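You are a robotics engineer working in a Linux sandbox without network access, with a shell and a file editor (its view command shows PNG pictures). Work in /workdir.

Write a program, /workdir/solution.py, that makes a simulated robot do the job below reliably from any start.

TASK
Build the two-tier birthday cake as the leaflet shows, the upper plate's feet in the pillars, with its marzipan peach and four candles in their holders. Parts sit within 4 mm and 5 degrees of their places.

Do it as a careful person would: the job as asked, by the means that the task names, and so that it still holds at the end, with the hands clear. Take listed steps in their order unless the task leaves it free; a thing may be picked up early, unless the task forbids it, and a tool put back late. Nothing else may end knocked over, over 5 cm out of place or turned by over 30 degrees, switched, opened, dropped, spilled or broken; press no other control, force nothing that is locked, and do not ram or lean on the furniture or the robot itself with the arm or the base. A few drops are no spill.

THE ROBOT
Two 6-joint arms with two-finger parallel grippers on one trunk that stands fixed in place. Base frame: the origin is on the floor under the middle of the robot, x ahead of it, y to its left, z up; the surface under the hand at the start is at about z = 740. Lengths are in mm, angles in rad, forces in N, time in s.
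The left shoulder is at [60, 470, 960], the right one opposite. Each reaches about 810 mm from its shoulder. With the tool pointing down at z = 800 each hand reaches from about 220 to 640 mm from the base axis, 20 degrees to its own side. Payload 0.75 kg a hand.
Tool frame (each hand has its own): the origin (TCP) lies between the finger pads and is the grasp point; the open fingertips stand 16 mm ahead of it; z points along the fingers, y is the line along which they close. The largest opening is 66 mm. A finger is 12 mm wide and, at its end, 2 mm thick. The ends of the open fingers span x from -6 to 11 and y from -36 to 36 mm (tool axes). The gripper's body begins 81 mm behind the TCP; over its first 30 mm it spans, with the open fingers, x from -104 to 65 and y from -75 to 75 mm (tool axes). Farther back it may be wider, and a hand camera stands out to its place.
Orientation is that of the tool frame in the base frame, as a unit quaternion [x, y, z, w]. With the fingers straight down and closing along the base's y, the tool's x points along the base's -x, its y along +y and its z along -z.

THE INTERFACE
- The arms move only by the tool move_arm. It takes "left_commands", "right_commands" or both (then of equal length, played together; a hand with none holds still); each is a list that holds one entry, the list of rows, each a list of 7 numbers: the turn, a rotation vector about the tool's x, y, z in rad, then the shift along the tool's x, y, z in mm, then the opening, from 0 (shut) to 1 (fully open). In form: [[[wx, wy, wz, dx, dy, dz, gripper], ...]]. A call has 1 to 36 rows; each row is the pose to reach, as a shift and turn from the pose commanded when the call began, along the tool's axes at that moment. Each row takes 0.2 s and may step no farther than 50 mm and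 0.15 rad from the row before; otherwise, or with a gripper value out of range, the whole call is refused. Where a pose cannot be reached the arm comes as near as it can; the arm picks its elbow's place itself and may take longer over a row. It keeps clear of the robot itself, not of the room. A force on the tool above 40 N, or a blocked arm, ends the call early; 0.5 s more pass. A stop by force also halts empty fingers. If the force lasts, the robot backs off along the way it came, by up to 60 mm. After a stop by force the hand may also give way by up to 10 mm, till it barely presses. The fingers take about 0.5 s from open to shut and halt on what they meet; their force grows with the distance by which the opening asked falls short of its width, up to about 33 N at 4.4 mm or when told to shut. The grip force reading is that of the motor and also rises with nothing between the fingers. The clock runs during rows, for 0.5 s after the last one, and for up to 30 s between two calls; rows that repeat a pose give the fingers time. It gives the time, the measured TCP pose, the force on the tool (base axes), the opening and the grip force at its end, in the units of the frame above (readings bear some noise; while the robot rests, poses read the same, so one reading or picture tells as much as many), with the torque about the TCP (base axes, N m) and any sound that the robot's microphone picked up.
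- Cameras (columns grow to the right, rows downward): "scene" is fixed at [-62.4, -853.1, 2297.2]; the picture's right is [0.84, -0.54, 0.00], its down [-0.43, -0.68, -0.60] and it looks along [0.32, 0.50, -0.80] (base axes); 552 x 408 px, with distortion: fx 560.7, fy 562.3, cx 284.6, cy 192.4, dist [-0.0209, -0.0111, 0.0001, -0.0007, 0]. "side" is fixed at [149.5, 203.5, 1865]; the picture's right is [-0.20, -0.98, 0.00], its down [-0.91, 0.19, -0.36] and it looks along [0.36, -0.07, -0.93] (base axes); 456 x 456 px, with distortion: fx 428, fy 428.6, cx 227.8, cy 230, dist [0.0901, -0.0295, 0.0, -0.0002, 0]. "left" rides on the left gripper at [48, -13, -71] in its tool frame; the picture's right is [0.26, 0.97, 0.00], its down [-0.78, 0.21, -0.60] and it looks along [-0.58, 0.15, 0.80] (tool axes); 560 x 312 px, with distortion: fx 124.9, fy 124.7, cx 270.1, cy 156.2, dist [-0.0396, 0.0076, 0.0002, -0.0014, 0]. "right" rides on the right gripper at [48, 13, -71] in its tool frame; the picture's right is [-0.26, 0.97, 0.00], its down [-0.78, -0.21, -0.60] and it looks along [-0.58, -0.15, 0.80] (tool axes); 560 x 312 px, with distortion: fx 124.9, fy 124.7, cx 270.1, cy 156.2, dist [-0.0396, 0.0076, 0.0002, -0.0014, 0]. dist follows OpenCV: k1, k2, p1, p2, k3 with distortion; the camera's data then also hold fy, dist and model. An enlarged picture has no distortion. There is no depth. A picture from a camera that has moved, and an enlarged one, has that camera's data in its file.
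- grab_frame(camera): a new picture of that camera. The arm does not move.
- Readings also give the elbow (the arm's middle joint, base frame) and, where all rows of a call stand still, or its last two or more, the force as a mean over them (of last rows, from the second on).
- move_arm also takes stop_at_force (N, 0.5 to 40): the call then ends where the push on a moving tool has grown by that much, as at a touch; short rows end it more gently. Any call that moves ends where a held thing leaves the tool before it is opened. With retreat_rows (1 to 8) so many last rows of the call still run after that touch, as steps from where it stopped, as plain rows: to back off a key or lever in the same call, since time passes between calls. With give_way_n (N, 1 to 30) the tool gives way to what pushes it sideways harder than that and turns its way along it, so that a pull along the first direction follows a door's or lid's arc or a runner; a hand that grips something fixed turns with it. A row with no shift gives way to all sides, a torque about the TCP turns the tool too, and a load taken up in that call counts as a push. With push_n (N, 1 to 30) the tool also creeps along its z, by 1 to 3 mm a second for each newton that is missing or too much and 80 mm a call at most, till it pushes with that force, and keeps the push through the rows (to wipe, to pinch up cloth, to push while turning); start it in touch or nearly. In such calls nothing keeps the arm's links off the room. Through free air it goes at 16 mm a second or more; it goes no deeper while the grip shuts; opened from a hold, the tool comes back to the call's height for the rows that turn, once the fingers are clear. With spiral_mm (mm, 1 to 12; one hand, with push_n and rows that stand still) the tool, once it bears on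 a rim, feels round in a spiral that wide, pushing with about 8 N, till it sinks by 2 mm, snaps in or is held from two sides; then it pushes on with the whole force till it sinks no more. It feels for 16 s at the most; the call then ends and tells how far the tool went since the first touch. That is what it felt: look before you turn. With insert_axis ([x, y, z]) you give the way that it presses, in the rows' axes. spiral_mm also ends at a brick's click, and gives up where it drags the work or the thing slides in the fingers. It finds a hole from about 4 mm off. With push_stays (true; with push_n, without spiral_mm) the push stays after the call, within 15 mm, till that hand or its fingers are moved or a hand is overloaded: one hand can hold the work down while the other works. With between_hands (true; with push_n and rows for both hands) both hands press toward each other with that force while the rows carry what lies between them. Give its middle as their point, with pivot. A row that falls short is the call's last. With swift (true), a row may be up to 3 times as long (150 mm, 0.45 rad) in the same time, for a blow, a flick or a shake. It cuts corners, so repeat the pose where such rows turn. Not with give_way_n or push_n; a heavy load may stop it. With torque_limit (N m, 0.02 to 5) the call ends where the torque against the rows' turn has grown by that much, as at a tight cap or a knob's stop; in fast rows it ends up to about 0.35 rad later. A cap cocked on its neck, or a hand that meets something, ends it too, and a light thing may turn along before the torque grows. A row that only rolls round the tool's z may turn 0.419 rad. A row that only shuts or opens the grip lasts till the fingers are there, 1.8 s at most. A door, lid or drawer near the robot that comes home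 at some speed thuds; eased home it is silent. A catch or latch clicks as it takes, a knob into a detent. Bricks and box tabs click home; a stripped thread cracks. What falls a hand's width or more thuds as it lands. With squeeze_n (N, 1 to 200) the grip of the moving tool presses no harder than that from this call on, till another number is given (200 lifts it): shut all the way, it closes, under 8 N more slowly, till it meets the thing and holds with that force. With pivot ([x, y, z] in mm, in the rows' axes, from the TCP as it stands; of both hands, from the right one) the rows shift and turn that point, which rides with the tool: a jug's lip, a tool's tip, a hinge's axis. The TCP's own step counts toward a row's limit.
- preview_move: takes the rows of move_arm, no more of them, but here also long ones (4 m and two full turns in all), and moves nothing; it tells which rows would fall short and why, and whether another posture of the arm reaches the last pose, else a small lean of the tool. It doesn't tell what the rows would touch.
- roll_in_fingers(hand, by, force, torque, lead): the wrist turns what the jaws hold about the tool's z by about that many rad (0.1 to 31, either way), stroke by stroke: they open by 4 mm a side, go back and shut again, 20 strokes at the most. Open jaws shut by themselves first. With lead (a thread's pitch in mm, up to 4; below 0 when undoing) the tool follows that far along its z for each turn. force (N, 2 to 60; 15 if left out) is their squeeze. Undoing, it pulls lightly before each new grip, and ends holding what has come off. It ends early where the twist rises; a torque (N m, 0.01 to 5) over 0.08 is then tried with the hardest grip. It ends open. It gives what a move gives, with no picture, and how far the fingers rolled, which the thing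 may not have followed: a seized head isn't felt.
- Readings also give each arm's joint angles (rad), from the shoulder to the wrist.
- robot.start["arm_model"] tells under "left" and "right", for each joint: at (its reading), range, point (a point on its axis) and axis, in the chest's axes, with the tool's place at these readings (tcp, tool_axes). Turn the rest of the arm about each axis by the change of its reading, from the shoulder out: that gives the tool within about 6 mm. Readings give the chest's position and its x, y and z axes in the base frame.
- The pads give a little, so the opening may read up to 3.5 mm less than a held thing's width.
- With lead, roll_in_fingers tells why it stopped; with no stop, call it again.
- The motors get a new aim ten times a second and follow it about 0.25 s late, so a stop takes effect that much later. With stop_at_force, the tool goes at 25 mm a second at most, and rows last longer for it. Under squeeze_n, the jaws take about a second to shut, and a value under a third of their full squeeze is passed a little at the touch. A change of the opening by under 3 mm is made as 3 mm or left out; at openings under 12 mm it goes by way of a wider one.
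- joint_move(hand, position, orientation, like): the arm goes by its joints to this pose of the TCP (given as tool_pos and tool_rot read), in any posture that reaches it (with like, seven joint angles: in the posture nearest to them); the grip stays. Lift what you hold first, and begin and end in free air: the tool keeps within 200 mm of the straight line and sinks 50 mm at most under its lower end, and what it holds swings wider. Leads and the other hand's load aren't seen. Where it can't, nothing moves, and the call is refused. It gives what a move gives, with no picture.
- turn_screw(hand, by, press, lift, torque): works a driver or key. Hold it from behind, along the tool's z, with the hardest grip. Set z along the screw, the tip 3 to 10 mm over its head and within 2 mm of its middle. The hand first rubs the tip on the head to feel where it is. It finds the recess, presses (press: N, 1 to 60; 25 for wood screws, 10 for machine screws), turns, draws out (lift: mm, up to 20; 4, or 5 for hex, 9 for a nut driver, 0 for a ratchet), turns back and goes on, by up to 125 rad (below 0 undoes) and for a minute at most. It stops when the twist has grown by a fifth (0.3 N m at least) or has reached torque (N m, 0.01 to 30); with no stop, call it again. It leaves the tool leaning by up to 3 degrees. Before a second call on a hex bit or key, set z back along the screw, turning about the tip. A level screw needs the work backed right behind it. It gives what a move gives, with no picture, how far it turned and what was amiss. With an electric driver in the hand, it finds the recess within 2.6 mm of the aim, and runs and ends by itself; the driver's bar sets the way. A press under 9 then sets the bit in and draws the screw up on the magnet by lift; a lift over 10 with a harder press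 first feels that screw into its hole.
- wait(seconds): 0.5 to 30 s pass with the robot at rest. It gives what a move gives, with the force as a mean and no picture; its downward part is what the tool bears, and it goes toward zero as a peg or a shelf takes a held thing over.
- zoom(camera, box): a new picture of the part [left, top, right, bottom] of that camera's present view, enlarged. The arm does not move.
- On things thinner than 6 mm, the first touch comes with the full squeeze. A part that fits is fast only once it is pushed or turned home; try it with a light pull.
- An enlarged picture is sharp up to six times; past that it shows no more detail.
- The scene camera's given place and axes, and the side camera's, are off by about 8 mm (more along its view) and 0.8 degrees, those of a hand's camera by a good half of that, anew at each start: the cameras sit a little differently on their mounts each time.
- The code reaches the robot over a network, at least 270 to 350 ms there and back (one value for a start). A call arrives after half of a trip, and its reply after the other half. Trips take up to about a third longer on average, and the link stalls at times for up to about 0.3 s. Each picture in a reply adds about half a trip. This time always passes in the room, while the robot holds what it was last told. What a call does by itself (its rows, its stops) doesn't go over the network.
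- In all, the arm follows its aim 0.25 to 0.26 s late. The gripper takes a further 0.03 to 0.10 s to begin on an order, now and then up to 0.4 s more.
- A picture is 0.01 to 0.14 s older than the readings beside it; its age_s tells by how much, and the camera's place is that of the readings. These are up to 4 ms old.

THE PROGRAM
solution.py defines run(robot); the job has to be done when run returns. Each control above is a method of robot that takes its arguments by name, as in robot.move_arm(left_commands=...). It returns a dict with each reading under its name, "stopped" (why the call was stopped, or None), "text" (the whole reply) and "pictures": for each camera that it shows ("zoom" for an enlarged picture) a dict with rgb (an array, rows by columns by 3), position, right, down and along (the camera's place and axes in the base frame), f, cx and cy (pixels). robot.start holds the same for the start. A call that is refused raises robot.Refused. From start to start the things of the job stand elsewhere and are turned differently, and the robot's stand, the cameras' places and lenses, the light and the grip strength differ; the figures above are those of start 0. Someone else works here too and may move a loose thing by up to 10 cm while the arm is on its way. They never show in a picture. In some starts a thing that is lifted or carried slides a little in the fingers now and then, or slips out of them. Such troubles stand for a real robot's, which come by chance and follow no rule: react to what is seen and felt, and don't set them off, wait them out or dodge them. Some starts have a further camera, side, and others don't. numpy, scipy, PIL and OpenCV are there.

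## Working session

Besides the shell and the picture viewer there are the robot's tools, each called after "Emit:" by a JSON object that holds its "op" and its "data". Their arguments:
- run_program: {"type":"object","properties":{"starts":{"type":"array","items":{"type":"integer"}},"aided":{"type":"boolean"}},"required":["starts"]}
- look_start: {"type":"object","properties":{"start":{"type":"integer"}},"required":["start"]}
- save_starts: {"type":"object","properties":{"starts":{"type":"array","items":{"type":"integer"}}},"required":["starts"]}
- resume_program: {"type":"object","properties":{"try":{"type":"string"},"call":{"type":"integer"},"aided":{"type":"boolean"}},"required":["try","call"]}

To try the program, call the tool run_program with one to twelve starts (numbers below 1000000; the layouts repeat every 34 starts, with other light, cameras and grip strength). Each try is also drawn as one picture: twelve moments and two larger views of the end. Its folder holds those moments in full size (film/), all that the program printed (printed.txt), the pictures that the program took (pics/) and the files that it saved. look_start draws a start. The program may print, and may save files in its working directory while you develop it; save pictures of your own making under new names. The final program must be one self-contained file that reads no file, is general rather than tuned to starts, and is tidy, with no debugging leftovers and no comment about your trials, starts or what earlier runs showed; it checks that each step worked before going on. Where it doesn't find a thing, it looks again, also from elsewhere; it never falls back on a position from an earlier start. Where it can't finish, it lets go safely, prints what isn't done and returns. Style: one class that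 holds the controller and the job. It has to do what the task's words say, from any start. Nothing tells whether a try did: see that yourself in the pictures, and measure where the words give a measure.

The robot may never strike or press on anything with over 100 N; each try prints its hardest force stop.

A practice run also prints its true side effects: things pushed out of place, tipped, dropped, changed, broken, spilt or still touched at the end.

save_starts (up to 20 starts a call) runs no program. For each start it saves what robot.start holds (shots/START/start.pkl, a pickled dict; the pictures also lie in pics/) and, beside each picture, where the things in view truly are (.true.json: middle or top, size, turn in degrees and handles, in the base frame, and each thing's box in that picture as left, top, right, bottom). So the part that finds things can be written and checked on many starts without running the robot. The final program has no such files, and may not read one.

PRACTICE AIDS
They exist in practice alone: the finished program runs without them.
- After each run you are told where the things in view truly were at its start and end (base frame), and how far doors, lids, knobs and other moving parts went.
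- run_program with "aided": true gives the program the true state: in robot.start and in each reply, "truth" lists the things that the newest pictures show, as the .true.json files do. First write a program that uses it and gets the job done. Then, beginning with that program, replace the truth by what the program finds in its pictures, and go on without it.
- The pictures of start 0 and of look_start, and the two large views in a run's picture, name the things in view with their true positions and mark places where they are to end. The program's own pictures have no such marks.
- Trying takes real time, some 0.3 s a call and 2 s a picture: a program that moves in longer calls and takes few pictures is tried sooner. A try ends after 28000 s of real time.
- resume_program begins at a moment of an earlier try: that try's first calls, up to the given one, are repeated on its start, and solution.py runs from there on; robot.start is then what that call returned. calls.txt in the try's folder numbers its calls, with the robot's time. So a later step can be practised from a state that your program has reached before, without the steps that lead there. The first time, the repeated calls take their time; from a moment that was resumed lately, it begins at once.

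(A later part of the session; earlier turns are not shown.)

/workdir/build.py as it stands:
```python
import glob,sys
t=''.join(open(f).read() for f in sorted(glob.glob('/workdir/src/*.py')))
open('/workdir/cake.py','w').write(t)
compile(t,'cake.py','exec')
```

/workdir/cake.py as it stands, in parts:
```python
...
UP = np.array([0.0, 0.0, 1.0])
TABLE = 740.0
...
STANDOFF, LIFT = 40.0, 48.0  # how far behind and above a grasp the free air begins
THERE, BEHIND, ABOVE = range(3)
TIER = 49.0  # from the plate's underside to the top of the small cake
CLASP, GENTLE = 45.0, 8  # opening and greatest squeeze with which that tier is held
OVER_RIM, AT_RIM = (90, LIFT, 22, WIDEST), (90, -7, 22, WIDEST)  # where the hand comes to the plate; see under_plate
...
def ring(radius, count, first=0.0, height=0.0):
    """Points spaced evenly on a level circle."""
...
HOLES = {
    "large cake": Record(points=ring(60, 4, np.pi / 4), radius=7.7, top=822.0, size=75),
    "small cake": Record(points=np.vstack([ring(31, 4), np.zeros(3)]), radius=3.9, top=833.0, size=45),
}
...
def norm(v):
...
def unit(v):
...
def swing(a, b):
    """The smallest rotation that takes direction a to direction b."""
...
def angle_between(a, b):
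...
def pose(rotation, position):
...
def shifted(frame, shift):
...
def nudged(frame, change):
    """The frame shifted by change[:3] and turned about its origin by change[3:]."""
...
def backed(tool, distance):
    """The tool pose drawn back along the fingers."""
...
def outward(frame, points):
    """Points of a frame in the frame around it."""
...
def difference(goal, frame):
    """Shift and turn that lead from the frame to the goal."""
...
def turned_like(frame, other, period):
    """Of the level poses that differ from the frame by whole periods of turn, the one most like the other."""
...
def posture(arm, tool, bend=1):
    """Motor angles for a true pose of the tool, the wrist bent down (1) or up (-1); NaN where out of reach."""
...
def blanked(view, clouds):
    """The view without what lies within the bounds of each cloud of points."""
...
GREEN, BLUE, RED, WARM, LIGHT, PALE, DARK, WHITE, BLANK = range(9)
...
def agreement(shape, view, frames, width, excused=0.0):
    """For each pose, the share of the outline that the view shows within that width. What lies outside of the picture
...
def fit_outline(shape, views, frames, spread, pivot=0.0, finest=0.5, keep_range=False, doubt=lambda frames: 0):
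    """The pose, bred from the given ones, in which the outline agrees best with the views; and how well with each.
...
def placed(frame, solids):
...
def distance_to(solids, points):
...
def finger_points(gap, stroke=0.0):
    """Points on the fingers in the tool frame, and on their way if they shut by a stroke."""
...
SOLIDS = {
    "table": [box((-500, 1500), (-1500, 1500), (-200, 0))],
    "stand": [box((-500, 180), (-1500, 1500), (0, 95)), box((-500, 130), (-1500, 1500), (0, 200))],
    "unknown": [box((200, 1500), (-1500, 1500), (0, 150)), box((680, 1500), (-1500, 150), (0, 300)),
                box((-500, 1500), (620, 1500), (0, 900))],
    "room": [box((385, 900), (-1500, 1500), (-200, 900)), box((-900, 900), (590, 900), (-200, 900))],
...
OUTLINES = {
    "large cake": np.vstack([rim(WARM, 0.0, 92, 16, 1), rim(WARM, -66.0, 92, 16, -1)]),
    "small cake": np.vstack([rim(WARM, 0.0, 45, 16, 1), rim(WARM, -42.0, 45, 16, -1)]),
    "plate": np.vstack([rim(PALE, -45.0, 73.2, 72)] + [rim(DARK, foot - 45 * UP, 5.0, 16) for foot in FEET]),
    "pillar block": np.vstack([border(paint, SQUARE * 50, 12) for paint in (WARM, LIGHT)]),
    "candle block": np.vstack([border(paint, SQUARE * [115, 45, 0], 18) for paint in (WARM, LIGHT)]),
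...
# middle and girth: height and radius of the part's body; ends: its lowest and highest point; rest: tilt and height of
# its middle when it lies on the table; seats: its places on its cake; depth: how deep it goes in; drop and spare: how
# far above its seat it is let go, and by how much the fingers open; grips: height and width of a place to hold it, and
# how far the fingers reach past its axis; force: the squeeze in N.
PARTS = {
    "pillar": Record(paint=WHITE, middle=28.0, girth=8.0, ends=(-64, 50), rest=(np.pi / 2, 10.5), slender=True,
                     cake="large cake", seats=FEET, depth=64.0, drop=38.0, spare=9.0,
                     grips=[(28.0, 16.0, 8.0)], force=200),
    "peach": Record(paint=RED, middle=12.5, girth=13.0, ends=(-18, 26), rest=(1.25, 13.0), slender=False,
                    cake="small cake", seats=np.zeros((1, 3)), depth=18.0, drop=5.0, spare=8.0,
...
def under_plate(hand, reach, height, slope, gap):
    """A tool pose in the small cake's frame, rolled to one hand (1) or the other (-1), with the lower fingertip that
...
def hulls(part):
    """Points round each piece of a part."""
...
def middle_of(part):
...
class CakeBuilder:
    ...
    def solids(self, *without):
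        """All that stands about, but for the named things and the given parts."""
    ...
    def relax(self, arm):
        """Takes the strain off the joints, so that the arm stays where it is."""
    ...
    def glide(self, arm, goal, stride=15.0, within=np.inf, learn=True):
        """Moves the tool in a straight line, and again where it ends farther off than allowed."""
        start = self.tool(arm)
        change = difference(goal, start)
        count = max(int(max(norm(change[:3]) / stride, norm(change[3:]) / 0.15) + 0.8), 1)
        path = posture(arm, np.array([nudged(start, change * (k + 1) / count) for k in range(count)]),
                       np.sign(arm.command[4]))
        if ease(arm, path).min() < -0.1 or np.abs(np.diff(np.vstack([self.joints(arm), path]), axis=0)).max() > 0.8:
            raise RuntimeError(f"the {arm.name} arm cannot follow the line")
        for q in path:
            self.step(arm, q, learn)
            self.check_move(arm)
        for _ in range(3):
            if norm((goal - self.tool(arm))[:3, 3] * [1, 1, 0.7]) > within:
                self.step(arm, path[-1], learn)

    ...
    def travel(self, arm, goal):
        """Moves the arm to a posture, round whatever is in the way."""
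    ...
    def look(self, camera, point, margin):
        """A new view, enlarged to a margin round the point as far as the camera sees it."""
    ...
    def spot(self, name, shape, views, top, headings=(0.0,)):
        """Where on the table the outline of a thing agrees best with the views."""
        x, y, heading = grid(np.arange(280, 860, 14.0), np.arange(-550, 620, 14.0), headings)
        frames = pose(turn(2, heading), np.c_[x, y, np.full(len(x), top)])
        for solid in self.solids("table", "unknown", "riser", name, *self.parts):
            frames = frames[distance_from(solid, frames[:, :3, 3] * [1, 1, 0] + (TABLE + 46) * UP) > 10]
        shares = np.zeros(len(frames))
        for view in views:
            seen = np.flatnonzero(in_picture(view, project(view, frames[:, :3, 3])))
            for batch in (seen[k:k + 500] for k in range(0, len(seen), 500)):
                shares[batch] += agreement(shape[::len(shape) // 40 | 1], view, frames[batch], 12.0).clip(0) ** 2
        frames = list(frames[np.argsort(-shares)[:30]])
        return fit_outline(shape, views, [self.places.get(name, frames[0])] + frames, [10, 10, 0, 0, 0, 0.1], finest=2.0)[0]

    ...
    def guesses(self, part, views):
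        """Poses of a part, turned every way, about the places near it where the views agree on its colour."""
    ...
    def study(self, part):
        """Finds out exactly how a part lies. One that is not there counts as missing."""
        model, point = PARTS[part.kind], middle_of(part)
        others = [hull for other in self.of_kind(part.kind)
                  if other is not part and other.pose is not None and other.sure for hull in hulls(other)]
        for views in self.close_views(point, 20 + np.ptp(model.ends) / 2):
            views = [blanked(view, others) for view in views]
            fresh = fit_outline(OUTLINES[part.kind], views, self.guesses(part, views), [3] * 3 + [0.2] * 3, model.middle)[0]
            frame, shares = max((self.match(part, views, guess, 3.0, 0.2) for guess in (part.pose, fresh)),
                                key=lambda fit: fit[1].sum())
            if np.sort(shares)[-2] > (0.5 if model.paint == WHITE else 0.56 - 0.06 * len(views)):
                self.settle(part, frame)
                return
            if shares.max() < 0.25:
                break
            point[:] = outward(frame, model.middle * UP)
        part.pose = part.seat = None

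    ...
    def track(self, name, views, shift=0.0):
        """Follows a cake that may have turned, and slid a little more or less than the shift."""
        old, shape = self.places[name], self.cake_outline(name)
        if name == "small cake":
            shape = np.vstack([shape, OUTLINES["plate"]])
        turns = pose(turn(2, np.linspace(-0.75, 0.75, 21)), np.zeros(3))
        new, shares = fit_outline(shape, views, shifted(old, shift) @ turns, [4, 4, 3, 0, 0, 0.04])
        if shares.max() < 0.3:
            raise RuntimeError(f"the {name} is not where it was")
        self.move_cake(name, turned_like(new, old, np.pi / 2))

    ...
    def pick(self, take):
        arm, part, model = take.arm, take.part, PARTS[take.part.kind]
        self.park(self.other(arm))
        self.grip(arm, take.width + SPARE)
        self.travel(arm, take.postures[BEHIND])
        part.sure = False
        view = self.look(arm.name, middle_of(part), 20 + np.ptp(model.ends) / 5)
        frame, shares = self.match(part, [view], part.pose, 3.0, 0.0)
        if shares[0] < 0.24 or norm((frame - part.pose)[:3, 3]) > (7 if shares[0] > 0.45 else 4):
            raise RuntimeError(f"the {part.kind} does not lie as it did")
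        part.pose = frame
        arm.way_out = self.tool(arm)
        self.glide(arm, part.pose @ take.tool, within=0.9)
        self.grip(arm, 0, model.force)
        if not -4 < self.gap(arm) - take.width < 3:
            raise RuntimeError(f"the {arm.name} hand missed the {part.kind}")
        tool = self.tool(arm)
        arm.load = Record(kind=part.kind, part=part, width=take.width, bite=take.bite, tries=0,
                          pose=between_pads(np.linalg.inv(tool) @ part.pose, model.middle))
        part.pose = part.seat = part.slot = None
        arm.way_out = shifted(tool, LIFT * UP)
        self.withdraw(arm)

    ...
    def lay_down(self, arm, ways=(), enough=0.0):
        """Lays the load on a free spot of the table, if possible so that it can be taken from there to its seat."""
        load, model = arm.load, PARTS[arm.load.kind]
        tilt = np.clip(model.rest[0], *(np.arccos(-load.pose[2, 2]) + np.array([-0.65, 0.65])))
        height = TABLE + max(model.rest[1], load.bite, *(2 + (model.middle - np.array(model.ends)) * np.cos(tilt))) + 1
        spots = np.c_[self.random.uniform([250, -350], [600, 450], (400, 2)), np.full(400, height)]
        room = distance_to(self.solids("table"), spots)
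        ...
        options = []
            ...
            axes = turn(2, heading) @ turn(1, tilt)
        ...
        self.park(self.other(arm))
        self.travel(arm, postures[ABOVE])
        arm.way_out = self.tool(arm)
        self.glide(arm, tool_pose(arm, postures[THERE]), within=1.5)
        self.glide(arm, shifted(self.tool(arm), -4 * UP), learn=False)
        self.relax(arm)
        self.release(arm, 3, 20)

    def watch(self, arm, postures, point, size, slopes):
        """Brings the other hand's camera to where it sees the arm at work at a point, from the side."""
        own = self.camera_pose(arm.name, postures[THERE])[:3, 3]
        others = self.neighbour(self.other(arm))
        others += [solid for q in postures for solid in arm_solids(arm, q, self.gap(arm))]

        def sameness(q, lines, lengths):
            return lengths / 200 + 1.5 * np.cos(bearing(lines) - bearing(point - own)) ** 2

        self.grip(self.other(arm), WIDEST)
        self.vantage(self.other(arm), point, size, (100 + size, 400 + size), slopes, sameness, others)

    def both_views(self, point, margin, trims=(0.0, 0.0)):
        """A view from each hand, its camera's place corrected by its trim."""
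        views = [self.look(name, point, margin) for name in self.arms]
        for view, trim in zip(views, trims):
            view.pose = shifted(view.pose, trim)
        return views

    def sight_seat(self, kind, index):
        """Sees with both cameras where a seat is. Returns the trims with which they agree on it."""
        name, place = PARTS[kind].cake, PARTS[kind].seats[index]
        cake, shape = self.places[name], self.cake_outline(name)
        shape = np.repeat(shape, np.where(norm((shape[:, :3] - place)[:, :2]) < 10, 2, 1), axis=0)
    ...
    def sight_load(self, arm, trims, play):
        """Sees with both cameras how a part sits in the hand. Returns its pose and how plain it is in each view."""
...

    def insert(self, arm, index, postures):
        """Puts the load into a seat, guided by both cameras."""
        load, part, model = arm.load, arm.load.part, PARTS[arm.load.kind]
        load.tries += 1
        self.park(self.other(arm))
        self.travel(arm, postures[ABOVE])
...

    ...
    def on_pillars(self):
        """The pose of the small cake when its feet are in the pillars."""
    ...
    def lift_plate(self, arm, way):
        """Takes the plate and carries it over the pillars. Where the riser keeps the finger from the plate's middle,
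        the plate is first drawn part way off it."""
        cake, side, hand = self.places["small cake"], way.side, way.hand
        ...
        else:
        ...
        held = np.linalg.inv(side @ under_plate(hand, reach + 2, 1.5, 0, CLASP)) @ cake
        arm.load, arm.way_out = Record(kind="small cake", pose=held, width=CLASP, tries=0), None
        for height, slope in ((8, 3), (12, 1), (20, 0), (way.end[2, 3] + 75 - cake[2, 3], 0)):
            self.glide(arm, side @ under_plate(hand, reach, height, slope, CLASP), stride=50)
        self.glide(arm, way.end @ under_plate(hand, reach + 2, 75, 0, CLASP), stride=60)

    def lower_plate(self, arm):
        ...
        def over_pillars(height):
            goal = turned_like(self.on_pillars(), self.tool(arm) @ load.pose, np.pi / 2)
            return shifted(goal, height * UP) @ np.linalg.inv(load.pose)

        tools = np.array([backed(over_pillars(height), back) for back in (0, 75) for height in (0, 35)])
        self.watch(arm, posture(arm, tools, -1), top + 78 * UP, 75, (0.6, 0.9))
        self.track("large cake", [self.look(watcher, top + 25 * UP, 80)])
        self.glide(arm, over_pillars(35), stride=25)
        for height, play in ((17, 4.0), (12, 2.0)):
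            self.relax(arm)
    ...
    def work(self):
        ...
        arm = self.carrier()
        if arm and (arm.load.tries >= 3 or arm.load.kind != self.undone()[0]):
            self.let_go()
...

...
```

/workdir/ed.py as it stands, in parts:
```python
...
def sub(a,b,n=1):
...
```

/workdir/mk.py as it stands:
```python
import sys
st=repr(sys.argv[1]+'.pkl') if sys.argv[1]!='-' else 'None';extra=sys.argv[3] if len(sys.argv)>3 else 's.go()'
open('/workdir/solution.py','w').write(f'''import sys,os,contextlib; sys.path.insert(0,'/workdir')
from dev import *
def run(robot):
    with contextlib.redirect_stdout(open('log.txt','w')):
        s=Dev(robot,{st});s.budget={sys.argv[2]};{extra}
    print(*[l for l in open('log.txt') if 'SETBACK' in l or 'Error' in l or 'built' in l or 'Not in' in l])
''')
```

View /workdir/v.png

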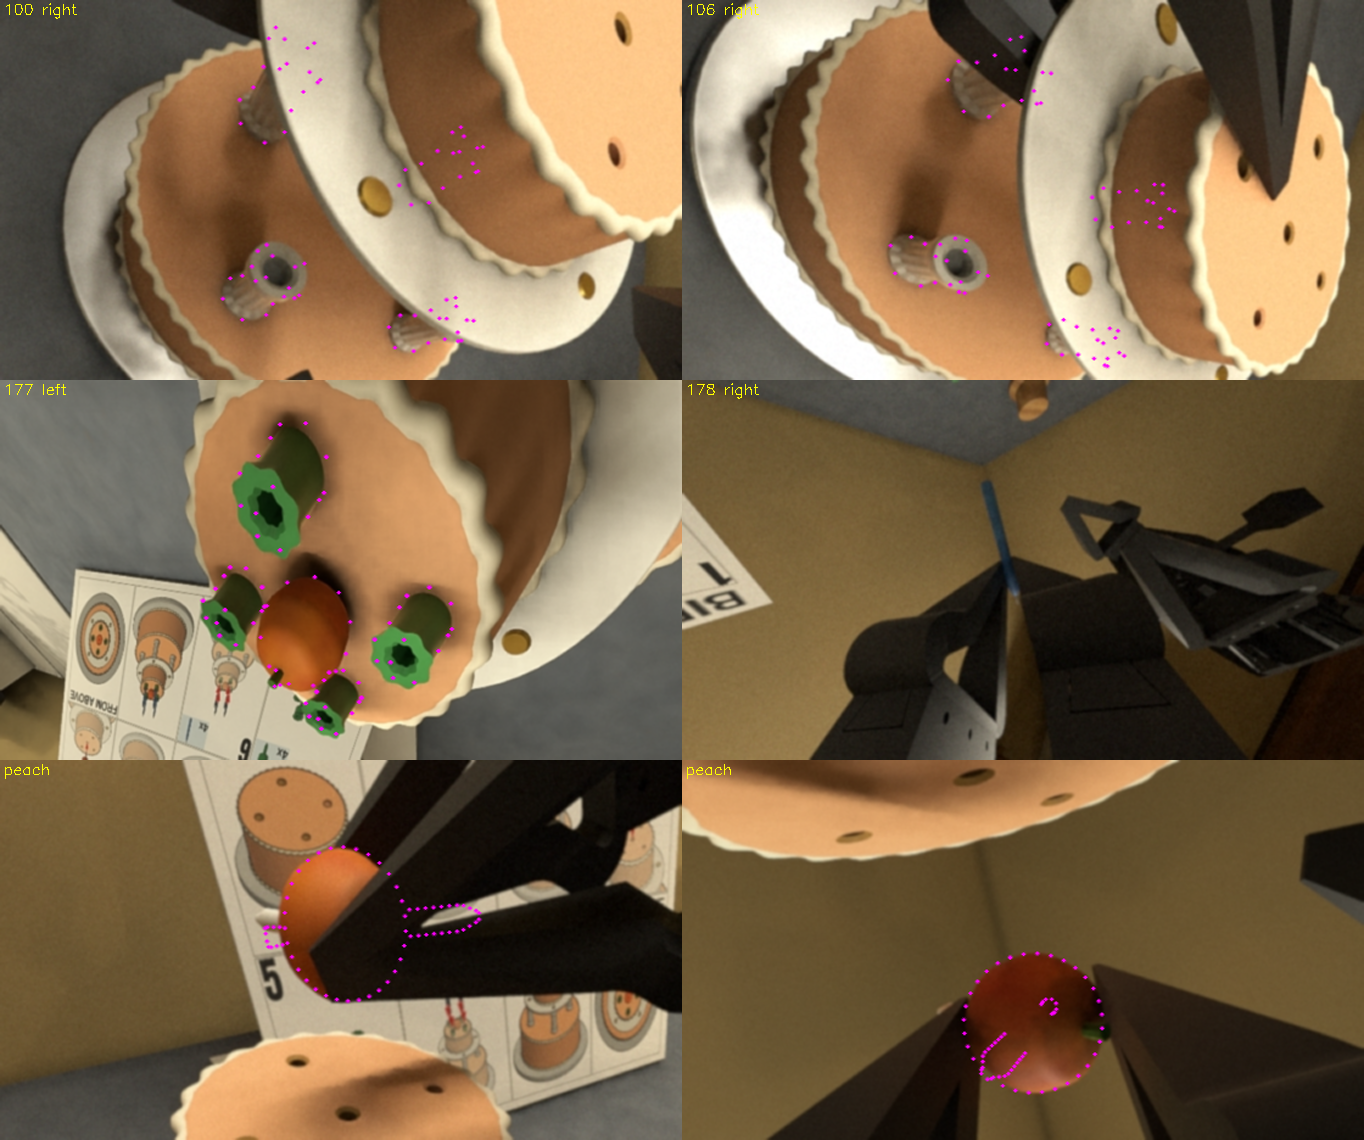

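```bash
cd /workdir && for r in runs/04[0-3]_*; do echo $r; grep "peach" $r/log.txt | grep -v "confirm\|INSERT" | sed 's/ v[0-9]* / /; s/  */ /g' | cut -c1-110; done; cat src/20_vision.py | sed -n 1,75p
```

```text
runs/040_start1
#187 f0 study peach [424.1, -195.9, 753.6] t107.0@-21 [0.32 0.68] d [1.6 4.4 0.6]
#187 f1 study peach [424.1, -195.9, 753.7] t107.1@-21 [0.32 0.68] d global
#191 f2 study peach [424.0, -195.8, 753.8] t110.9@-20 [0.31 0.67 0.39] d [1.5 4.5 0.8]
#191 f3 study peach [424.0, -195.7, 753.8] t111.0@-20 [0.31 0.67 0.39] d global
runs/040_start10
#185 f0 study peach [655.7, -161.5, 753.8] t128.5@-101 [0.5 0.64] d [ 5.7 -3.1 0.8]
#185 f1 study peach [655.7, -161.5, 753.8] t157.9@-98 [0.57 0.63] d global
#580 PICK peach right [655.7, -161.5, 753.8] t157.9@-98 worth 0.75 w26.0 slope 45 inpart -35 head 9 camup True
#590 f35 pick peach [656.0, -163.1, 753.6] t157.9@-98 [0.57] d [ 0.3 -1.6 -0.1]
#604 SETBACK there is no place to lay the peach down ['fill', 'lay_down']
#607 SETBACK there is no place to lay the peach down ['let_go', 'lay_down']
#609 SETBACK there is no place to lay the peach down ['let_go', 'lay_down']
#611 SETBACK there is no place to lay the peach down ['let_go', 'lay_down']
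#613 SETBACK there is no place to lay the peach down ['let_go', 'lay_down']
runs/040_start13
#192 f0 study peach [388.9, -240.9, 752.9] t72.3@57 [0.79 0.54] d [ 1.4 -1.1 -0.1]
#192 f1 study peach [389.0, -240.9, 752.9] t72.3@58 [0.78 0.54] d global
#588 PICK peach right [388.9, -240.9, 752.9] t72.3@57 worth 4.59 w26.0 slope 62 inpart 25 head -53 camup False
#598 f33 pick peach [389.2, -241.1, 753.1] t72.3@57 [0.7] d [ 0.2 -0.1 0.2]
#623 f34 sight_load peach [580.3, 22.6, 961.6] t0.7@165 [0.57 0.65] d [-0.8 -1.3 -2. ]
#631 f35 sight_load peach [577.4, 26.1, 956.6] t0.1@-86 [0.53 0.68] d [-0.2 1. 1.9]
runs/040_start5
#200 f0 study peach [359.3, 146.3, 751.8] t56.6@-145 [0.73 0.41] d [ 1.8 1.9 -1.2]
#200 f1 study peach [359.3, 146.5, 751.9] t68.0@-141 [0.79 0.47] d global
#663 PICK peach left [359.3, 146.5, 751.9] t68.0@-141 worth 4.59 w26.0 slope 80 inpart 25 head 110 camup False
#669 f37 pick peach [359.3, 146.3, 751.9] t68.0@-141 [0.83] d [-0.1 -0.2 0. ]
#692 f38 sight_load peach [529.4, 177.9, 966.4] t4.3@-81 [0.63 0.47] d [ 1.1 -0.6 -0.3]
#701 f39 sight_load peach [527.1, 177.9, 955.7] t0.3@121 [0.61 0.41] d [-0.1 0.2 0.5]
runs/041_start35
#181 f0 study peach [425.1, -196.1, 751.8] t14.5@56 [0.41 0.44] d [ 2.6 2.3 -1.2]
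#181 f1 study peach [425.0, -196.1, 752.1] t110.1@-22 [0.68 0.41] d global
#185 f2 study peach [425.2, -196.1, 752.5] t14.5@57 [0.39 0.43 0.24] d [ 2.7 2.3 -0.5]
#185 f3 study peach [425.1, -196.0, 752.5] t110.1@-22 [0.66 0.41 0.54] d global
#603 PICK peach right [425.1, -196.0, 752.5] t110.1@-22 worth 0.16 w26.0 slope 58 inpart -45 head -56 camup Tr
#613 f39 pick peach [425.2, -195.7, 752.4] t110.1@-22 [0.7] d [ 0. 0.4 -0.1]
#657 f40 study peach [273.6, 49.3, 751.8] t110.3@105 [0.68 0.62] d [-2.4 0.5 -0.4]
#657 f41 study peach [273.6, 49.3, 751.8] t110.4@105 [0.67 0.62] d global
#657 PICK peach left [273.6, 49.3, 751.8] t110.3@105 worth 4.59 w26.0 slope 42 inpart 25 head -93 camup False
#662 f42 pick peach [273.2, 49.1, 752.0] t110.3@105 [0.8] d [-0.4 -0.2 0.2]
#689 f43 sight_load peach [527.3, 32.5, 966.1] t3.1@-171 [0.59 0.5 ] d [0.8 0. 0.2]
#694 f44 sight_load peach [527.0, 32.6, 954.8] t0.5@98 [0.63 0.44] d [-0.1 -0.4 0.7]
runs/041_start38
#186 f0 study peach [528.2, -390.3, 752.4] t71.1@171 [0.74 0.63] d [-1.8 -0.9 -0.6]
#186 f1 study peach [528.2, -390.3, 752.5] t71.0@170 [0.74 0.63] d global
runs/041_start44
#186 f0 study peach [654.9, -161.5, 753.8] t107.6@79 [0.64 0.42] d [ 2.4 -0.3 0.8]
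#186 f1 study peach [654.8, -161.5, 753.8] t157.7@-99 [0.63 0.68] d global
#596 PICK peach right [654.8, -161.5, 753.8] t157.7@-99 worth 0.76 w26.0 slope 46 inpart -35 head 10 camup Tru
#606 f33 pick peach [655.0, -163.0, 753.5] t157.7@-99 [0.67] d [ 0.2 -1.5 -0.3]
#644 f34 study peach [285.2, -89.4, 751.9] t72.2@107 [0.85 0.64] d [ 2.6 -5.3 0.7]
#644 f35 study peach [285.2, -89.4, 752.0] t72.2@107 [0.85 0.64] d global
#644 PICK peach right [285.2, -89.4, 751.9] t72.2@107 worth 4.58 w26.0 slope 80 inpart 25 head -30 camup False
#648 f36 pick peach [285.3, -89.4, 751.9] t72.2@107 [0.84] d [ 0.1 -0.1 -0. ]
#672 f37 sight_load peach [529.3, 79.5, 966.4] t1.8@-84 [0.47 0.54] d [ 0.4 -0.6 -1.5]
#677 f38 sight_load peach [529.5, 80.1, 955.4] t0.3@87 [0.32 0.59] d [ 0. -0.2 1.7]
runs/041_start52
#188 f0 study peach [710.0, -230.1, 753.8] t26.7@-32 [0.53 0.39] d [-5. -0.8 0.8]
#188 f1 study peach [709.9, -230.1, 753.8] t92.4@168 [0.74 0.57] d global
#568 PICK peach right [709.9, -230.1, 753.8] t92.4@168 worth 4.16 w26.0 slope 48 inpart 35 head 13 camup True
#579 f37 pick peach [709.9, -229.9, 753.8] t92.4@168 [0.54] d [ 0. 0.2 -0. ]
#604 f38 sight_load peach [585.7, 22.9, 968.7] t1.8@133 [0.49 0.39] d [ 0.9 -0.9 0. ]
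#610 f39 sight_load peach [583.8, 25.6, 956.0] t1.1@37 [0.39 0.37] d [-0.7 0.6 1.3]
runs/042_start35
#184 f0 study peach [424.9, -195.5, 753.2] t15.5@63 [0.41 0.42] d [2.4 2.3 0.2]
#184 f1 study peach [425.0, -195.5, 753.4] t109.7@-20 [0.73 0.45] d [ 0. 0. -0.]
#614 PICK peach right [425.0, -195.5, 753.4] t109.7@-20 worth 0.30 w26.0 slope 54 inpart -45 head -58 camup Tr
#625 f38 pick peach [424.1, -195.5, 753.4] t109.7@-20 [0.72] d [-0.9 -0.1 -0. ]
#669 f39 study peach [259.2, 27.3, 752.6] t112.0@99 [0.78 0.64] d [-2.9 0.6 0.7]
#669 f40 study peach [259.2, 27.3, 752.7] t111.7@99 [0.78 0.64] d [0. 0. 0.]
#669 PICK peach left [259.2, 27.3, 752.6] t112.0@99 worth 4.59 w26.0 slope 40 inpart 25 head -101 camup False
#674 f41 pick peach [259.3, 26.6, 753.0] t112.0@99 [0.81] d [ 0.1 -0.7 0.4]
#707 f42 sight_load peach [525.6, 33.6, 963.1] t0.2@122 [0.63 0.51] d [ 0.7 -0.1 -0.1]
#719 f43 sight_load peach [525.4, 33.5, 936.2] t0.6@70 [0.53 0.37] d [ 0. -0.4 -0.1]
runs/042_start38
#187 f0 study peach [529.0, -391.8, 752.1] t70.1@171 [0.77 0.65] d [-3.5 -1.6 -0.9]
#187 f1 study peach [529.0, -391.9, 752.1] t70.1@171 [0.78 0.64] d [ 0. -0.1 0. ]
#592 PICK peach right [529.0, -391.9, 752.1] t70.1@171 worth 4.57 w26.0 slope 65 inpart 25 head 64 camup False
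#603 f42 pick peach [528.8, -391.5, 752.3] t70.1@171 [0.79] d [-0.2 0.4 0.3]
#639 f43 sight_load peach [537.2, 75.0, 963.3] t1.1@64 [0.49 0.53] d [ 1.3 0.1 -0.7]
#654 f44 sight_load peach [536.3, 74.8, 936.0] t2.9@-74 [0.33 0.58] d [-0. 0.3 0.3]
runs/043_start54
#184 f0 study peach [427.9, -224.0, 752.8] t74.4@-123 [0.45 0.5 ] d [ 0.4 -3.5 -0.2]
#184 f1 study peach [427.8, -224.0, 752.3] t178.6@-2 [0.51 0.58] d [ 0.1 -0. -0. ]
#598 PICK peach right [427.8, -224.0, 752.3] t178.6@-2 worth 0.79 w26.0 slope 44 inpart -45 head 8 camup True
#608 f45 pick peach [427.7, -224.1, 752.0] t178.6@-2 [0.51] d [-0.2 -0.1 -0.4]
#647 f46 study peach [320.7, -18.2, 751.4] t99.7@53 [0.73 0.72] d [-4.2 4.9 -2.9]
#647 f47 study peach [320.7, -18.3, 751.4] t100.1@53 [0.73 0.72] d [-0. -0. 0.]
#647 PICK peach left [320.7, -18.2, 751.4] t99.7@53 worth 4.59 w26.0 slope 52 inpart 25 head -105 camup False
#659 f48 pick peach [320.5, -18.7, 751.5] t99.7@53 [0.81] d [-0.2 -0.4 0.1]
#694 f49 sight_load peach [537.4, 80.9, 963.5] t12.3@-91 [0.57 0.44] d [0.1 0.7 1.3]
#700 f50 sight_load peach [537.8, 80.6, 965.2] t0.2@153 [0.52 0.44] d [-0. 0.4 0.7]
#713 f51 sight_load peach [537.2, 80.4, 937.9] t4.1@-171 [0.2 0.37] d [-0.1 0.1 0.6]
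runs/043_start58
#191 f0 study peach [528.7, -477.7, 753.4] t70.0@72 [0.44 0.8 ] d [1.2 5.1 0.4]
#191 f1 study peach [528.6, -477.7, 753.3] t109.8@-101 [0.46 0.42] d [0. 0. 0.]
#595 PICK peach right [528.7, -477.7, 753.4] t70.0@72 worth 4.59 w26.0 slope 73 inpart 25 head -38 camup False
#604 f36 pick peach [528.5, -477.8, 753.3] t70.0@72 [0.79] d [-0.2 -0.2 -0.1]
#631 f37 sight_load peach [527.5, 30.9, 963.5] t5.8@-27 [0.47 0.66] d [ 1.9 0.3 -0.8]
#644 f38 sight_load peach [526.1, 30.5, 937.2] t3.4@-159 [0.39 0.59] d [-0.4 0. 1.2]
runs/043_start62
#194 f0 study peach [477.8, -369.8, 760.5] t54.6@-119 [0.37 0.17] d [ 2.8 -1.8 7.5]
#194 f1 study peach [477.4, -358.9, 771.7] t100.6@-90 [0.46 0.43] d [-0. 0. 0.]
#198 f2 study peach [476.8, -358.8, 771.8] t90.9@-106 [0.38 0.44 0.4 ] d [ 1.8 9.2 18.8]
#198 f3 study peach [476.8, -358.8, 771.8] t79.4@-122 [0.41 0.42 0.48] d [0. 0. 0.]
#614 PICK peach right [476.8, -358.8, 771.8] t79.4@-122 worth 4.58 w26.0 slope 39 inpart 25 head -8 camup Fals
#624 f42 pick peach [476.6, -358.9, 771.8] t79.4@-122 [0.55] d [-0.1 -0.1 -0. ]
#652 f43 sight_load peach [580.3, 35.5, 963.8] t93.8@74 [0.44 0.42] d [ 0.3 0.1 -0.9]
#696 f44 study peach [376.9, -2.8, 752.0] t117.0@-9 [0.47 0.4 ] d [ 4.5 1.5 -2.7]
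#696 f45 study peach [376.9, -2.8, 752.1] t72.5@176 [0.51 0.8 ] d [ 0. -0. 0.]
#696 PICK peach left [376.9, -2.8, 752.1] t72.5@176 worth 4.59 w26.0 slope 77 inpart 25 head -57 camup False
#707 f46 pick peach [377.4, -2.8, 752.0] t72.5@176 [0.74] d [ 0.5 -0. -0.1]
#733 f47 sight_load peach [581.4, 35.6, 964.6] t7.6@9 [0.63 0.45] d [ 0.6 0.7 -0.7]
#738 f48 sight_load peach [580.3, 34.2, 966.3] t0.4@108 [0.62 0.46] d [-0.1 0. 0.2]
#751 f49 sight_load peach [580.8, 34.7, 938.1] t0.5@-35 [0.5 0.36] d [-0.1 0.1 1. ]
runs/043_start63
#184 f0 study peach [601.2, -389.4, 752.3] t71.6@73 [0.69 0.83] d [ 3.7 -2.9 -0.7]
#184 f1 study peach [601.2, -389.4, 752.3] t71.9@73 [0.69 0.83] d [0. 0. 0.]
#682 PICK peach right [601.2, -389.4, 752.3] t71.9@73 worth 4.59 w26.0 slope 63 inpart 25 head -37 camup False
#692 f47 pick peach [601.2, -389.5, 752.2] t71.9@73 [0.78] d [-0. -0. -0.]
#720 f48 sight_load peach [533.5, 72.7, 959.9] t1.0@-6 [0.42 0.58] d [-0.1 -1. 0.3]
#732 f49 sight_load peach [532.6, 76.4, 937.4] t2.9@72 [0.33 0.6 ] d [-0.1 0. -0.9]
# ---------------------------------------------------------------- pictures

def stated_pose(picture):
    axes = np.array([picture["right"], picture["down"], picture["along"]]).T
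    return pose(Rotation.from_matrix(axes).as_matrix(), picture["position"])


def as_view(camera, picture, frame):
    rgb = cv2.GaussianBlur(picture["rgb"].astype(np.float32), (0, 0), 0.7)
    return Record(camera=camera, pose=frame, rgb=rgb, logs=np.log(rgb + 12),
                  focal=np.array([picture["f"], picture.get("fy", picture["f"])]),
                  centre=np.array([picture["cx"], picture["cy"]]))


def project(view, points, frame=None):
    """Pixels of points; frame stands in for the view's own pose."""
    local = inward(view.pose if frame is None else frame, points)
    return local[..., :2] / np.maximum(local[..., 2:], 1.0) * view.focal + view.centre


def rays(view, pixels):
    """Directions in which the pixels look."""
    flat = (np.asarray(pixels, float) - view.centre) / view.focal
    return unit(np.concatenate([flat, np.ones_like(flat[..., :1])], axis=-1)) @ view.pose[:3, :3].T


def on_plane(view, pixels, origin, normal=UP):
    """Where the pixels' rays meet a plane."""
    eye, along = view.pose[:3, 3], rays(view, pixels)
    return eye + along * (np.dot(origin - eye, normal) / (along @ normal))[..., None]


def sight_axes(view, point):
    """The level and the upward direction across the line of sight to a point."""
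    return across(unit(point - view.pose[:3, 3]))


def scale_at(view, point):
    """Pixels per mm at a point."""
    return view.focal[0] / max(inward(view.pose, point)[2], 10.0)


def in_picture(view, pixels, margin=0):
    size = np.array(view.rgb.shape[1::-1])
    return np.all((pixels >= margin) & (pixels <= size - 1 - margin), axis=-1)


def sample(image, pixels):
    return ndimage.map_coordinates(image, [pixels[..., 1], pixels[..., 0]], order=1, mode="nearest")


def colours_at(view, points):
    """Logarithmic colours that the view shows at the points; NaN outside of it."""
    pixels = project(view, points).astype(np.float32).reshape(-1, points.shape[-2], 2)
    return cv2.remap(view.logs, pixels, None, cv2.INTER_LINEAR, borderValue=(np.nan,) * 3).reshape(points.shape)


def blanked(view, clouds):
    """The view without what lies within the bounds of each cloud of points."""
    logs = view.logs.copy()
    for cloud in clouds:
        if inward(view.pose, cloud)[:, 2].min() > 10:
            cv2.fillConvexPoly(logs, cv2.convexHull(project(view, cloud).astype(np.int32)), (np.nan,) * 3)
    return Record(**{**vars(view), "logs": logs})


def fit_circle(points):
    """Centre, radius and misfit of the circle through most of the points."""
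    keep = np.ones(len(points), bool)
    for _ in range(3):
        terms = np.linalg.lstsq(np.c_[2 * points[keep], np.ones(keep.sum())],
                                np.sum(points[keep] ** 2, axis=1), rcond=None)[0]
        distance = norm(points - terms[:2])
        miss = np.abs(distance - np.median(distance))
        keep = miss <= 3 * np.median(miss) + 1e-6
```

```bash
cd /workdir && cat ed.py && cp -r src src_043 && cat > e1.py <<'E'
from ed import *
sub('''            if norm((goal - self.tool(arm))[:3, 3] * [1, 1, 0.7]) > within:
''','''            if norm((goal - self.tool(arm))[:3, 3] * [1, 1, 0.7]) > within and not self.reading["stopped"]:
''')
sub('''        part.pose = frame
        arm.way_out = self.tool(arm)
        self.glide(arm, part.pose @ take.tool, within=0.9)
''','''        part.pose, goal, arm.way_out = frame, frame @ take.tool, self.tool(arm)
        too_low = min(TABLE + 0.3, middle_of(part)[2] - 2.5) - outward(goal, finger_points(arm.opening))[:, 2].min()
        self.glide(arm, shifted(goal, max(too_low, 0) * UP), within=0.9)
''')
sub('''        self.travel(arm, postures[ABOVE])
        self.relax(arm)
        self.watch(arm, postures, self.seat(load.kind, index)[:3, 3] + 20 * UP, HOLES[model.cake].size, (0.45, 0.8))
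        trims = self.sight_seat(load.kind, index)
        seat, tip = self.seat(load.kind, index)[:3, 3], model.ends[0] * UP
        if distance_to(self.solids(), seat + (model.middle + 8) * UP) < 5:
            raise RuntimeError(f"something lies in the {load.kind}'s seat")

        def over_seat(height):
            frame = self.tool(arm) @ load.pose
            return pose(swing(frame[:3, 2], UP) @ frame[:3, :3], seat + height * UP) @ np.linalg.inv(load.pose)

        arm.way_out = self.tool(arm)
        for _ in range(3):
            self.glide(arm, over_seat(model.depth + 15))
            held, shares = self.sight_load(arm, trims, 2.0 + 2.0 * load.tries)
            if shares.min() < 0.12 or shares.mean() < 0.22:
                raise RuntimeError(f"the {load.kind} can't be made out in the hand")
            surprise, load.pose = norm(outward(held, tip) - outward(load.pose, tip)), held
            if surprise < 2:
                break
        for height in (11, 7, 3.5):
            self.glide(arm, over_seat(model.depth + height))
        for height in np.unique(np.maximum(model.depth - np.array([3, 6, 10, 18, 26]), model.drop))[::-1]:
            self.glide(arm, over_seat(height), learn=False)
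            if (self.tool(arm) @ load.pose)[2, 3] > seat[2] + height + 5.5:
                break
        held = self.sight_load(arm, trims, 2.5)[0]
        point = tip if model.slender else model.middle * UP
''','''        self.travel(arm, postures[ABOVE])
        arm.way_out = self.tool(arm)
        self.glide(arm, self.over_seat(arm, index, max(model.depth + 15, 60 - model.middle)))
        self.relax(arm)
        self.watch(arm, postures, self.seat(load.kind, index)[:3, 3] + 20 * UP, HOLES[model.cake].size, (0.45, 0.8))
        trims = self.sight_seat(load.kind, index)
        seat = self.seat(load.kind, index)[:3, 3]
        self.line_up(arm, index, trims)
        for height in np.unique(np.maximum(model.depth - np.array([3, 6, 10, 18, 26]), model.drop))[::-1]:
            self.glide(arm, self.over_seat(arm, index, height), learn=False)
            if (self.tool(arm) @ load.pose)[2, 3] > seat[2] + height + 5.5:
                break
        held = self.sight_load(arm, trims, 2.5)[0]
        point = (model.ends[0] if model.slender else model.middle) * UP
''')
sub('''    def insert(self, arm, index, postures):
        """Puts the load into a seat, guided by both cameras."""
        load, part, model = arm.load, arm.load.part, PARTS[arm.load.kind]
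        load.tries += 1
''','''    def over_seat(self, arm, index, height):
        """The tool pose that holds the load upright at a height over a seat."""
        frame, place = self.tool(arm) @ arm.load.pose, self.seat(arm.load.kind, index)[:3, 3]
        return pose(swing(frame[:3, 2], UP) @ frame[:3, :3], place + height * UP) @ np.linalg.inv(arm.load.pose)

    def line_up(self, arm, index, trims):
        """Brings the tip of the load close over the mouth of a seat."""
        load, model = arm.load, PARTS[arm.load.kind]
        for _ in range(3):
            self.glide(arm, self.over_seat(arm, index, model.depth + 15))
            believed = load.pose
            held, shares = self.sight_load(arm, trims, 2.0 + 2.0 * load.tries)
            if shares.min() < 0.12 or shares.mean() < 0.22:
                raise RuntimeError(f"the {load.kind} can't be made out in the hand")
            load.pose = held
            if angle_between(held[:3, 2], believed[:3, 2]) > 0.45:
                load.tries = TRIES
                raise RuntimeError(f"the {load.kind} sits askew in the hand")
            if norm(outward(held - believed, model.ends[0] * UP)) < 2:
                break
        for height in (11, 7, 3.5):
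            self.glide(arm, self.over_seat(arm, index, model.depth + height))

    def insert(self, arm, index, postures):
        """Puts the load into a seat, guided by both cameras."""
        load, part, model = arm.load, arm.load.part, PARTS[arm.load.kind]
        load.tries += 1
        if distance_to(self.solids(), outward(self.seat(load.kind, index), (model.middle + 8) * UP)) < 5:
            raise RuntimeError(f"something lies in the {load.kind}'s seat")
''')
sub('arm.load.tries >= 3','arm.load.tries >= TRIES')
sub('''THERE, BEHIND, ABOVE = range(3)
''','''THERE, BEHIND, ABOVE = range(3)
TRIES = 3  # after so many tries at its seat a part is laid down and taken anew
''')
sub('''            if np.sort(shares)[-2] > (0.5 if model.paint == WHITE else 0.56 - 0.06 * len(views)):
''','''            ball_only = part.kind == "peach" and shares.max() < 0.6 and len(views) < 4
            if np.sort(shares)[-2] > (0.5 if model.paint == WHITE else 0.56 - 0.06 * len(views)) and not ball_only:
''')
sub('''shifted(old, shift) @ turns, [4, 4, 3, 0, 0, 0.04])''','''shifted(old, shift) @ turns, [4, 4, 3 * (len(views) > 1), 0, 0, 0.04])''')
sub('''        arm.load, arm.way_out = Record(kind="small cake", pose=held, width=CLASP, tries=0), None
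        for height, slope in ((8, 3), (12, 1), (20, 0), (way.end[2, 3] + 75 - cake[2, 3], 0)):
            self.glide(arm, side @ under_plate(hand, reach, height, slope, CLASP), stride=50)
        self.glide(arm, way.end @ under_plate(hand, reach + 2, 75, 0, CLASP), stride=60)
''','''        arm.load, arm.way_out = Record(kind="small cake", pose=held, width=CLASP, tries=0, end=way.end), None
        for height, slope in ((8, 3), (12, 1), (20, 0), (way.end[2, 3] + 75 - cake[2, 3], 0)):
            self.glide(arm, side @ under_plate(hand, reach, height, slope, CLASP), stride=50)
''')
sub('''        """Takes the plate and carries it over the pillars. Where the riser keeps the finger from the plate's middle,
        the plate is first drawn part way off it."""''','''        """Lifts the plate higher than the pillars. Where the riser keeps the finger from the plate's middle, the plate
        is first drawn part way off it."""''')
sub('''            goal = turned_like(self.on_pillars(), self.tool(arm) @ load.pose, np.pi / 2)
            return shifted(goal, height * UP) @ np.linalg.inv(load.pose)

        tools = np.array([backed(over_pillars(height), back) for back in (0, 75) for height in (0, 35)])
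        self.watch(arm, posture(arm, tools, -1), top + 78 * UP, 75, (0.6, 0.9))
        self.track("large cake", [self.look(watcher, top + 25 * UP, 80)])
        self.glide(arm, over_pillars(35), stride=25)
''','''            return shifted(turned_like(self.on_pillars(), load.end, np.pi / 2), height * UP) @ np.linalg.inv(load.pose)

        tool = self.tool(arm)
        tools = [backed(over_pillars(height), back) for back in (0, 75) for height in (0, 35)]
        tools += [nudged(tool, part * difference(over_pillars(74), tool)) for part in (0.5, 0.75, 1)]
        self.watch(arm, posture(arm, np.array(tools), -1), top + 78 * UP, 75, (0.6, 0.9))
        plate = hulls(Record(kind=load.kind, pose=tool @ load.pose))
        self.track("large cake", [blanked(self.look(watcher, top + 25 * UP, 80), plate)])
        self.glide(arm, over_pillars(74), stride=60)
        self.glide(arm, over_pillars(35), stride=25)
''')
sub('''# its middle when it lies on the table; seats: its places on its cake; depth: how deep it goes in; drop and spare: how
# far above its seat it is let go, and by how much the fingers open; grips: height and width of a place to hold it, and
# how far the fingers reach past its axis; force: the squeeze in N.''','''# its middle when it lies on the table; slender: long enough for its tilt to be seen well; seats: its places on its
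# cake; depth: how deep it goes in; drop and spare: how far above its seat it is let go, and by how much the fingers
# open; grips: height and width of a place to hold it, and how far the fingers reach past its axis; force: the squeeze.''')
E
python3 e1.py && python3 build.py && awk 'length>120' cake.py
```

```text
import glob
def sub(a,b,n=1):
    hits=[f for f in sorted(glob.glob('/workdir/src/*.py')) if a in open(f).read()]
    assert len(hits)>=1,('missing',a[:80])
    tot=sum(open(f).read().count(a) for f in hits)
    assert n==0 or tot==n,('count',tot,a[:80])
    for f in hits: t=open(f).read();open(f,'w').write(t.replace(a,b))
def between(a,z,b):
    f=[f for f in sorted(glob.glob('/workdir/src/*.py')) if a in open(f).read()];assert len(f)==1,(a,f)
    t=open(f[0]).read();i=t.index(a);j=t.index(z,i+len(a)) if z else len(t);open(f[0],'w').write(t[:i]+b+t[j:])
    return frames[0], np.array([agreement(shape, view, frames[:1], width, 0.5)[0] for view, width in zip(views, widths)])
    return np.array([[*outward(solid.pose, offset * UP), solid.half[0]] for solid in placed(load.pose, SOLIDS[load.kind])
    return [outward(solid.pose, np.vstack([ring(solid.half[0] + 1, 12, height=end * solid.half[-1]) for end in (-1, 1)]))
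        return fit_outline(shape, views, [self.places.get(name, frames[0])] + frames, [10, 10, 0, 0, 0, 0.1], finest=2.0)[0]
        axes = unit(self.random.normal(size=(1500, 3)) * np.repeat([[1, 1, 1], [1, 1, 0.05], [1, 1, 9]], [600, 700, 200], 0))
            fresh = fit_outline(OUTLINES[part.kind], views, self.guesses(part, views), [3] * 3 + [0.2] * 3, model.middle)[0]
```

```bash
cd /workdir && cat > e2.py <<'E'
from ed import *
sub('''    return frames[0], np.array([agreement(shape, view, frames[:1], width, 0.5)[0] for view, width in zip(views, widths)])''',
'''    return frames[0], np.ravel([agreement(shape, view, frames[:1], width, 0.5) for view, width in zip(views, widths)])''')
sub('''    return np.array([[*outward(solid.pose, offset * UP), solid.half[0]] for solid in placed(load.pose, SOLIDS[load.kind])
''','''    return np.array([[*outward(solid.pose, offset * UP), solid.half[0]]
                     for solid in placed(load.pose, SOLIDS[load.kind])
''')
sub('''    return [outward(solid.pose, np.vstack([ring(solid.half[0] + 1, 12, height=end * solid.half[-1]) for end in (-1, 1)]))''',
'''    return [outward(solid.pose, np.vstack([ring(solid.half[0] + 1, 12, 0, end * solid.half[-1]) for end in (-1, 1)]))''')
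sub('''        frames = list(frames[np.argsort(-shares)[:30]])
        return fit_outline(shape, views, [self.places.get(name, frames[0])] + frames, [10, 10, 0, 0, 0, 0.1], finest=2.0)[0]''',
'''        frames = [self.places.get(name, frames[shares.argmax()]), *frames[np.argsort(-shares)[:30]]]
        return fit_outline(shape, views, frames, [10, 10, 0, 0, 0, 0.1], finest=2.0)[0]''')
sub('''        axes = unit(self.random.normal(size=(1500, 3)) * np.repeat([[1, 1, 1], [1, 1, 0.05], [1, 1, 9]], [600, 700, 200], 0))''',
'''        leanings = np.repeat([[1, 1, 1], [1, 1, 0.05], [1, 1, 9]], [600, 700, 200], axis=0)
        axes = unit(self.random.normal(size=(1500, 3)) * leanings)''')
sub('''            fresh = fit_outline(OUTLINES[part.kind], views, self.guesses(part, views), [3] * 3 + [0.2] * 3, model.middle)[0]''',
'''            fresh = fit_outline(shape, views, self.guesses(part, views), [3] * 3 + [0.2] * 3, model.middle)[0]''')
sub('''        model, point = PARTS[part.kind], middle_of(part)
        others''','''        model, shape, point = PARTS[part.kind], OUTLINES[part.kind], middle_of(part)
        others''')
E
python3 e2.py && python3 build.py && awk 'length>120' cake.py; python3 mk.py - 10; cat solution.py
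```

```text
import sys,os,contextlib; sys.path.insert(0,'/workdir')
from dev import *
def run(robot):
    with contextlib.redirect_stdout(open('log.txt','w')):
        s=Dev(robot,None);s.budget=10;s.go()
    print(*[l for l in open('log.txt') if 'SETBACK' in l or 'Error' in l or 'built' in l or 'Not in' in l])
```

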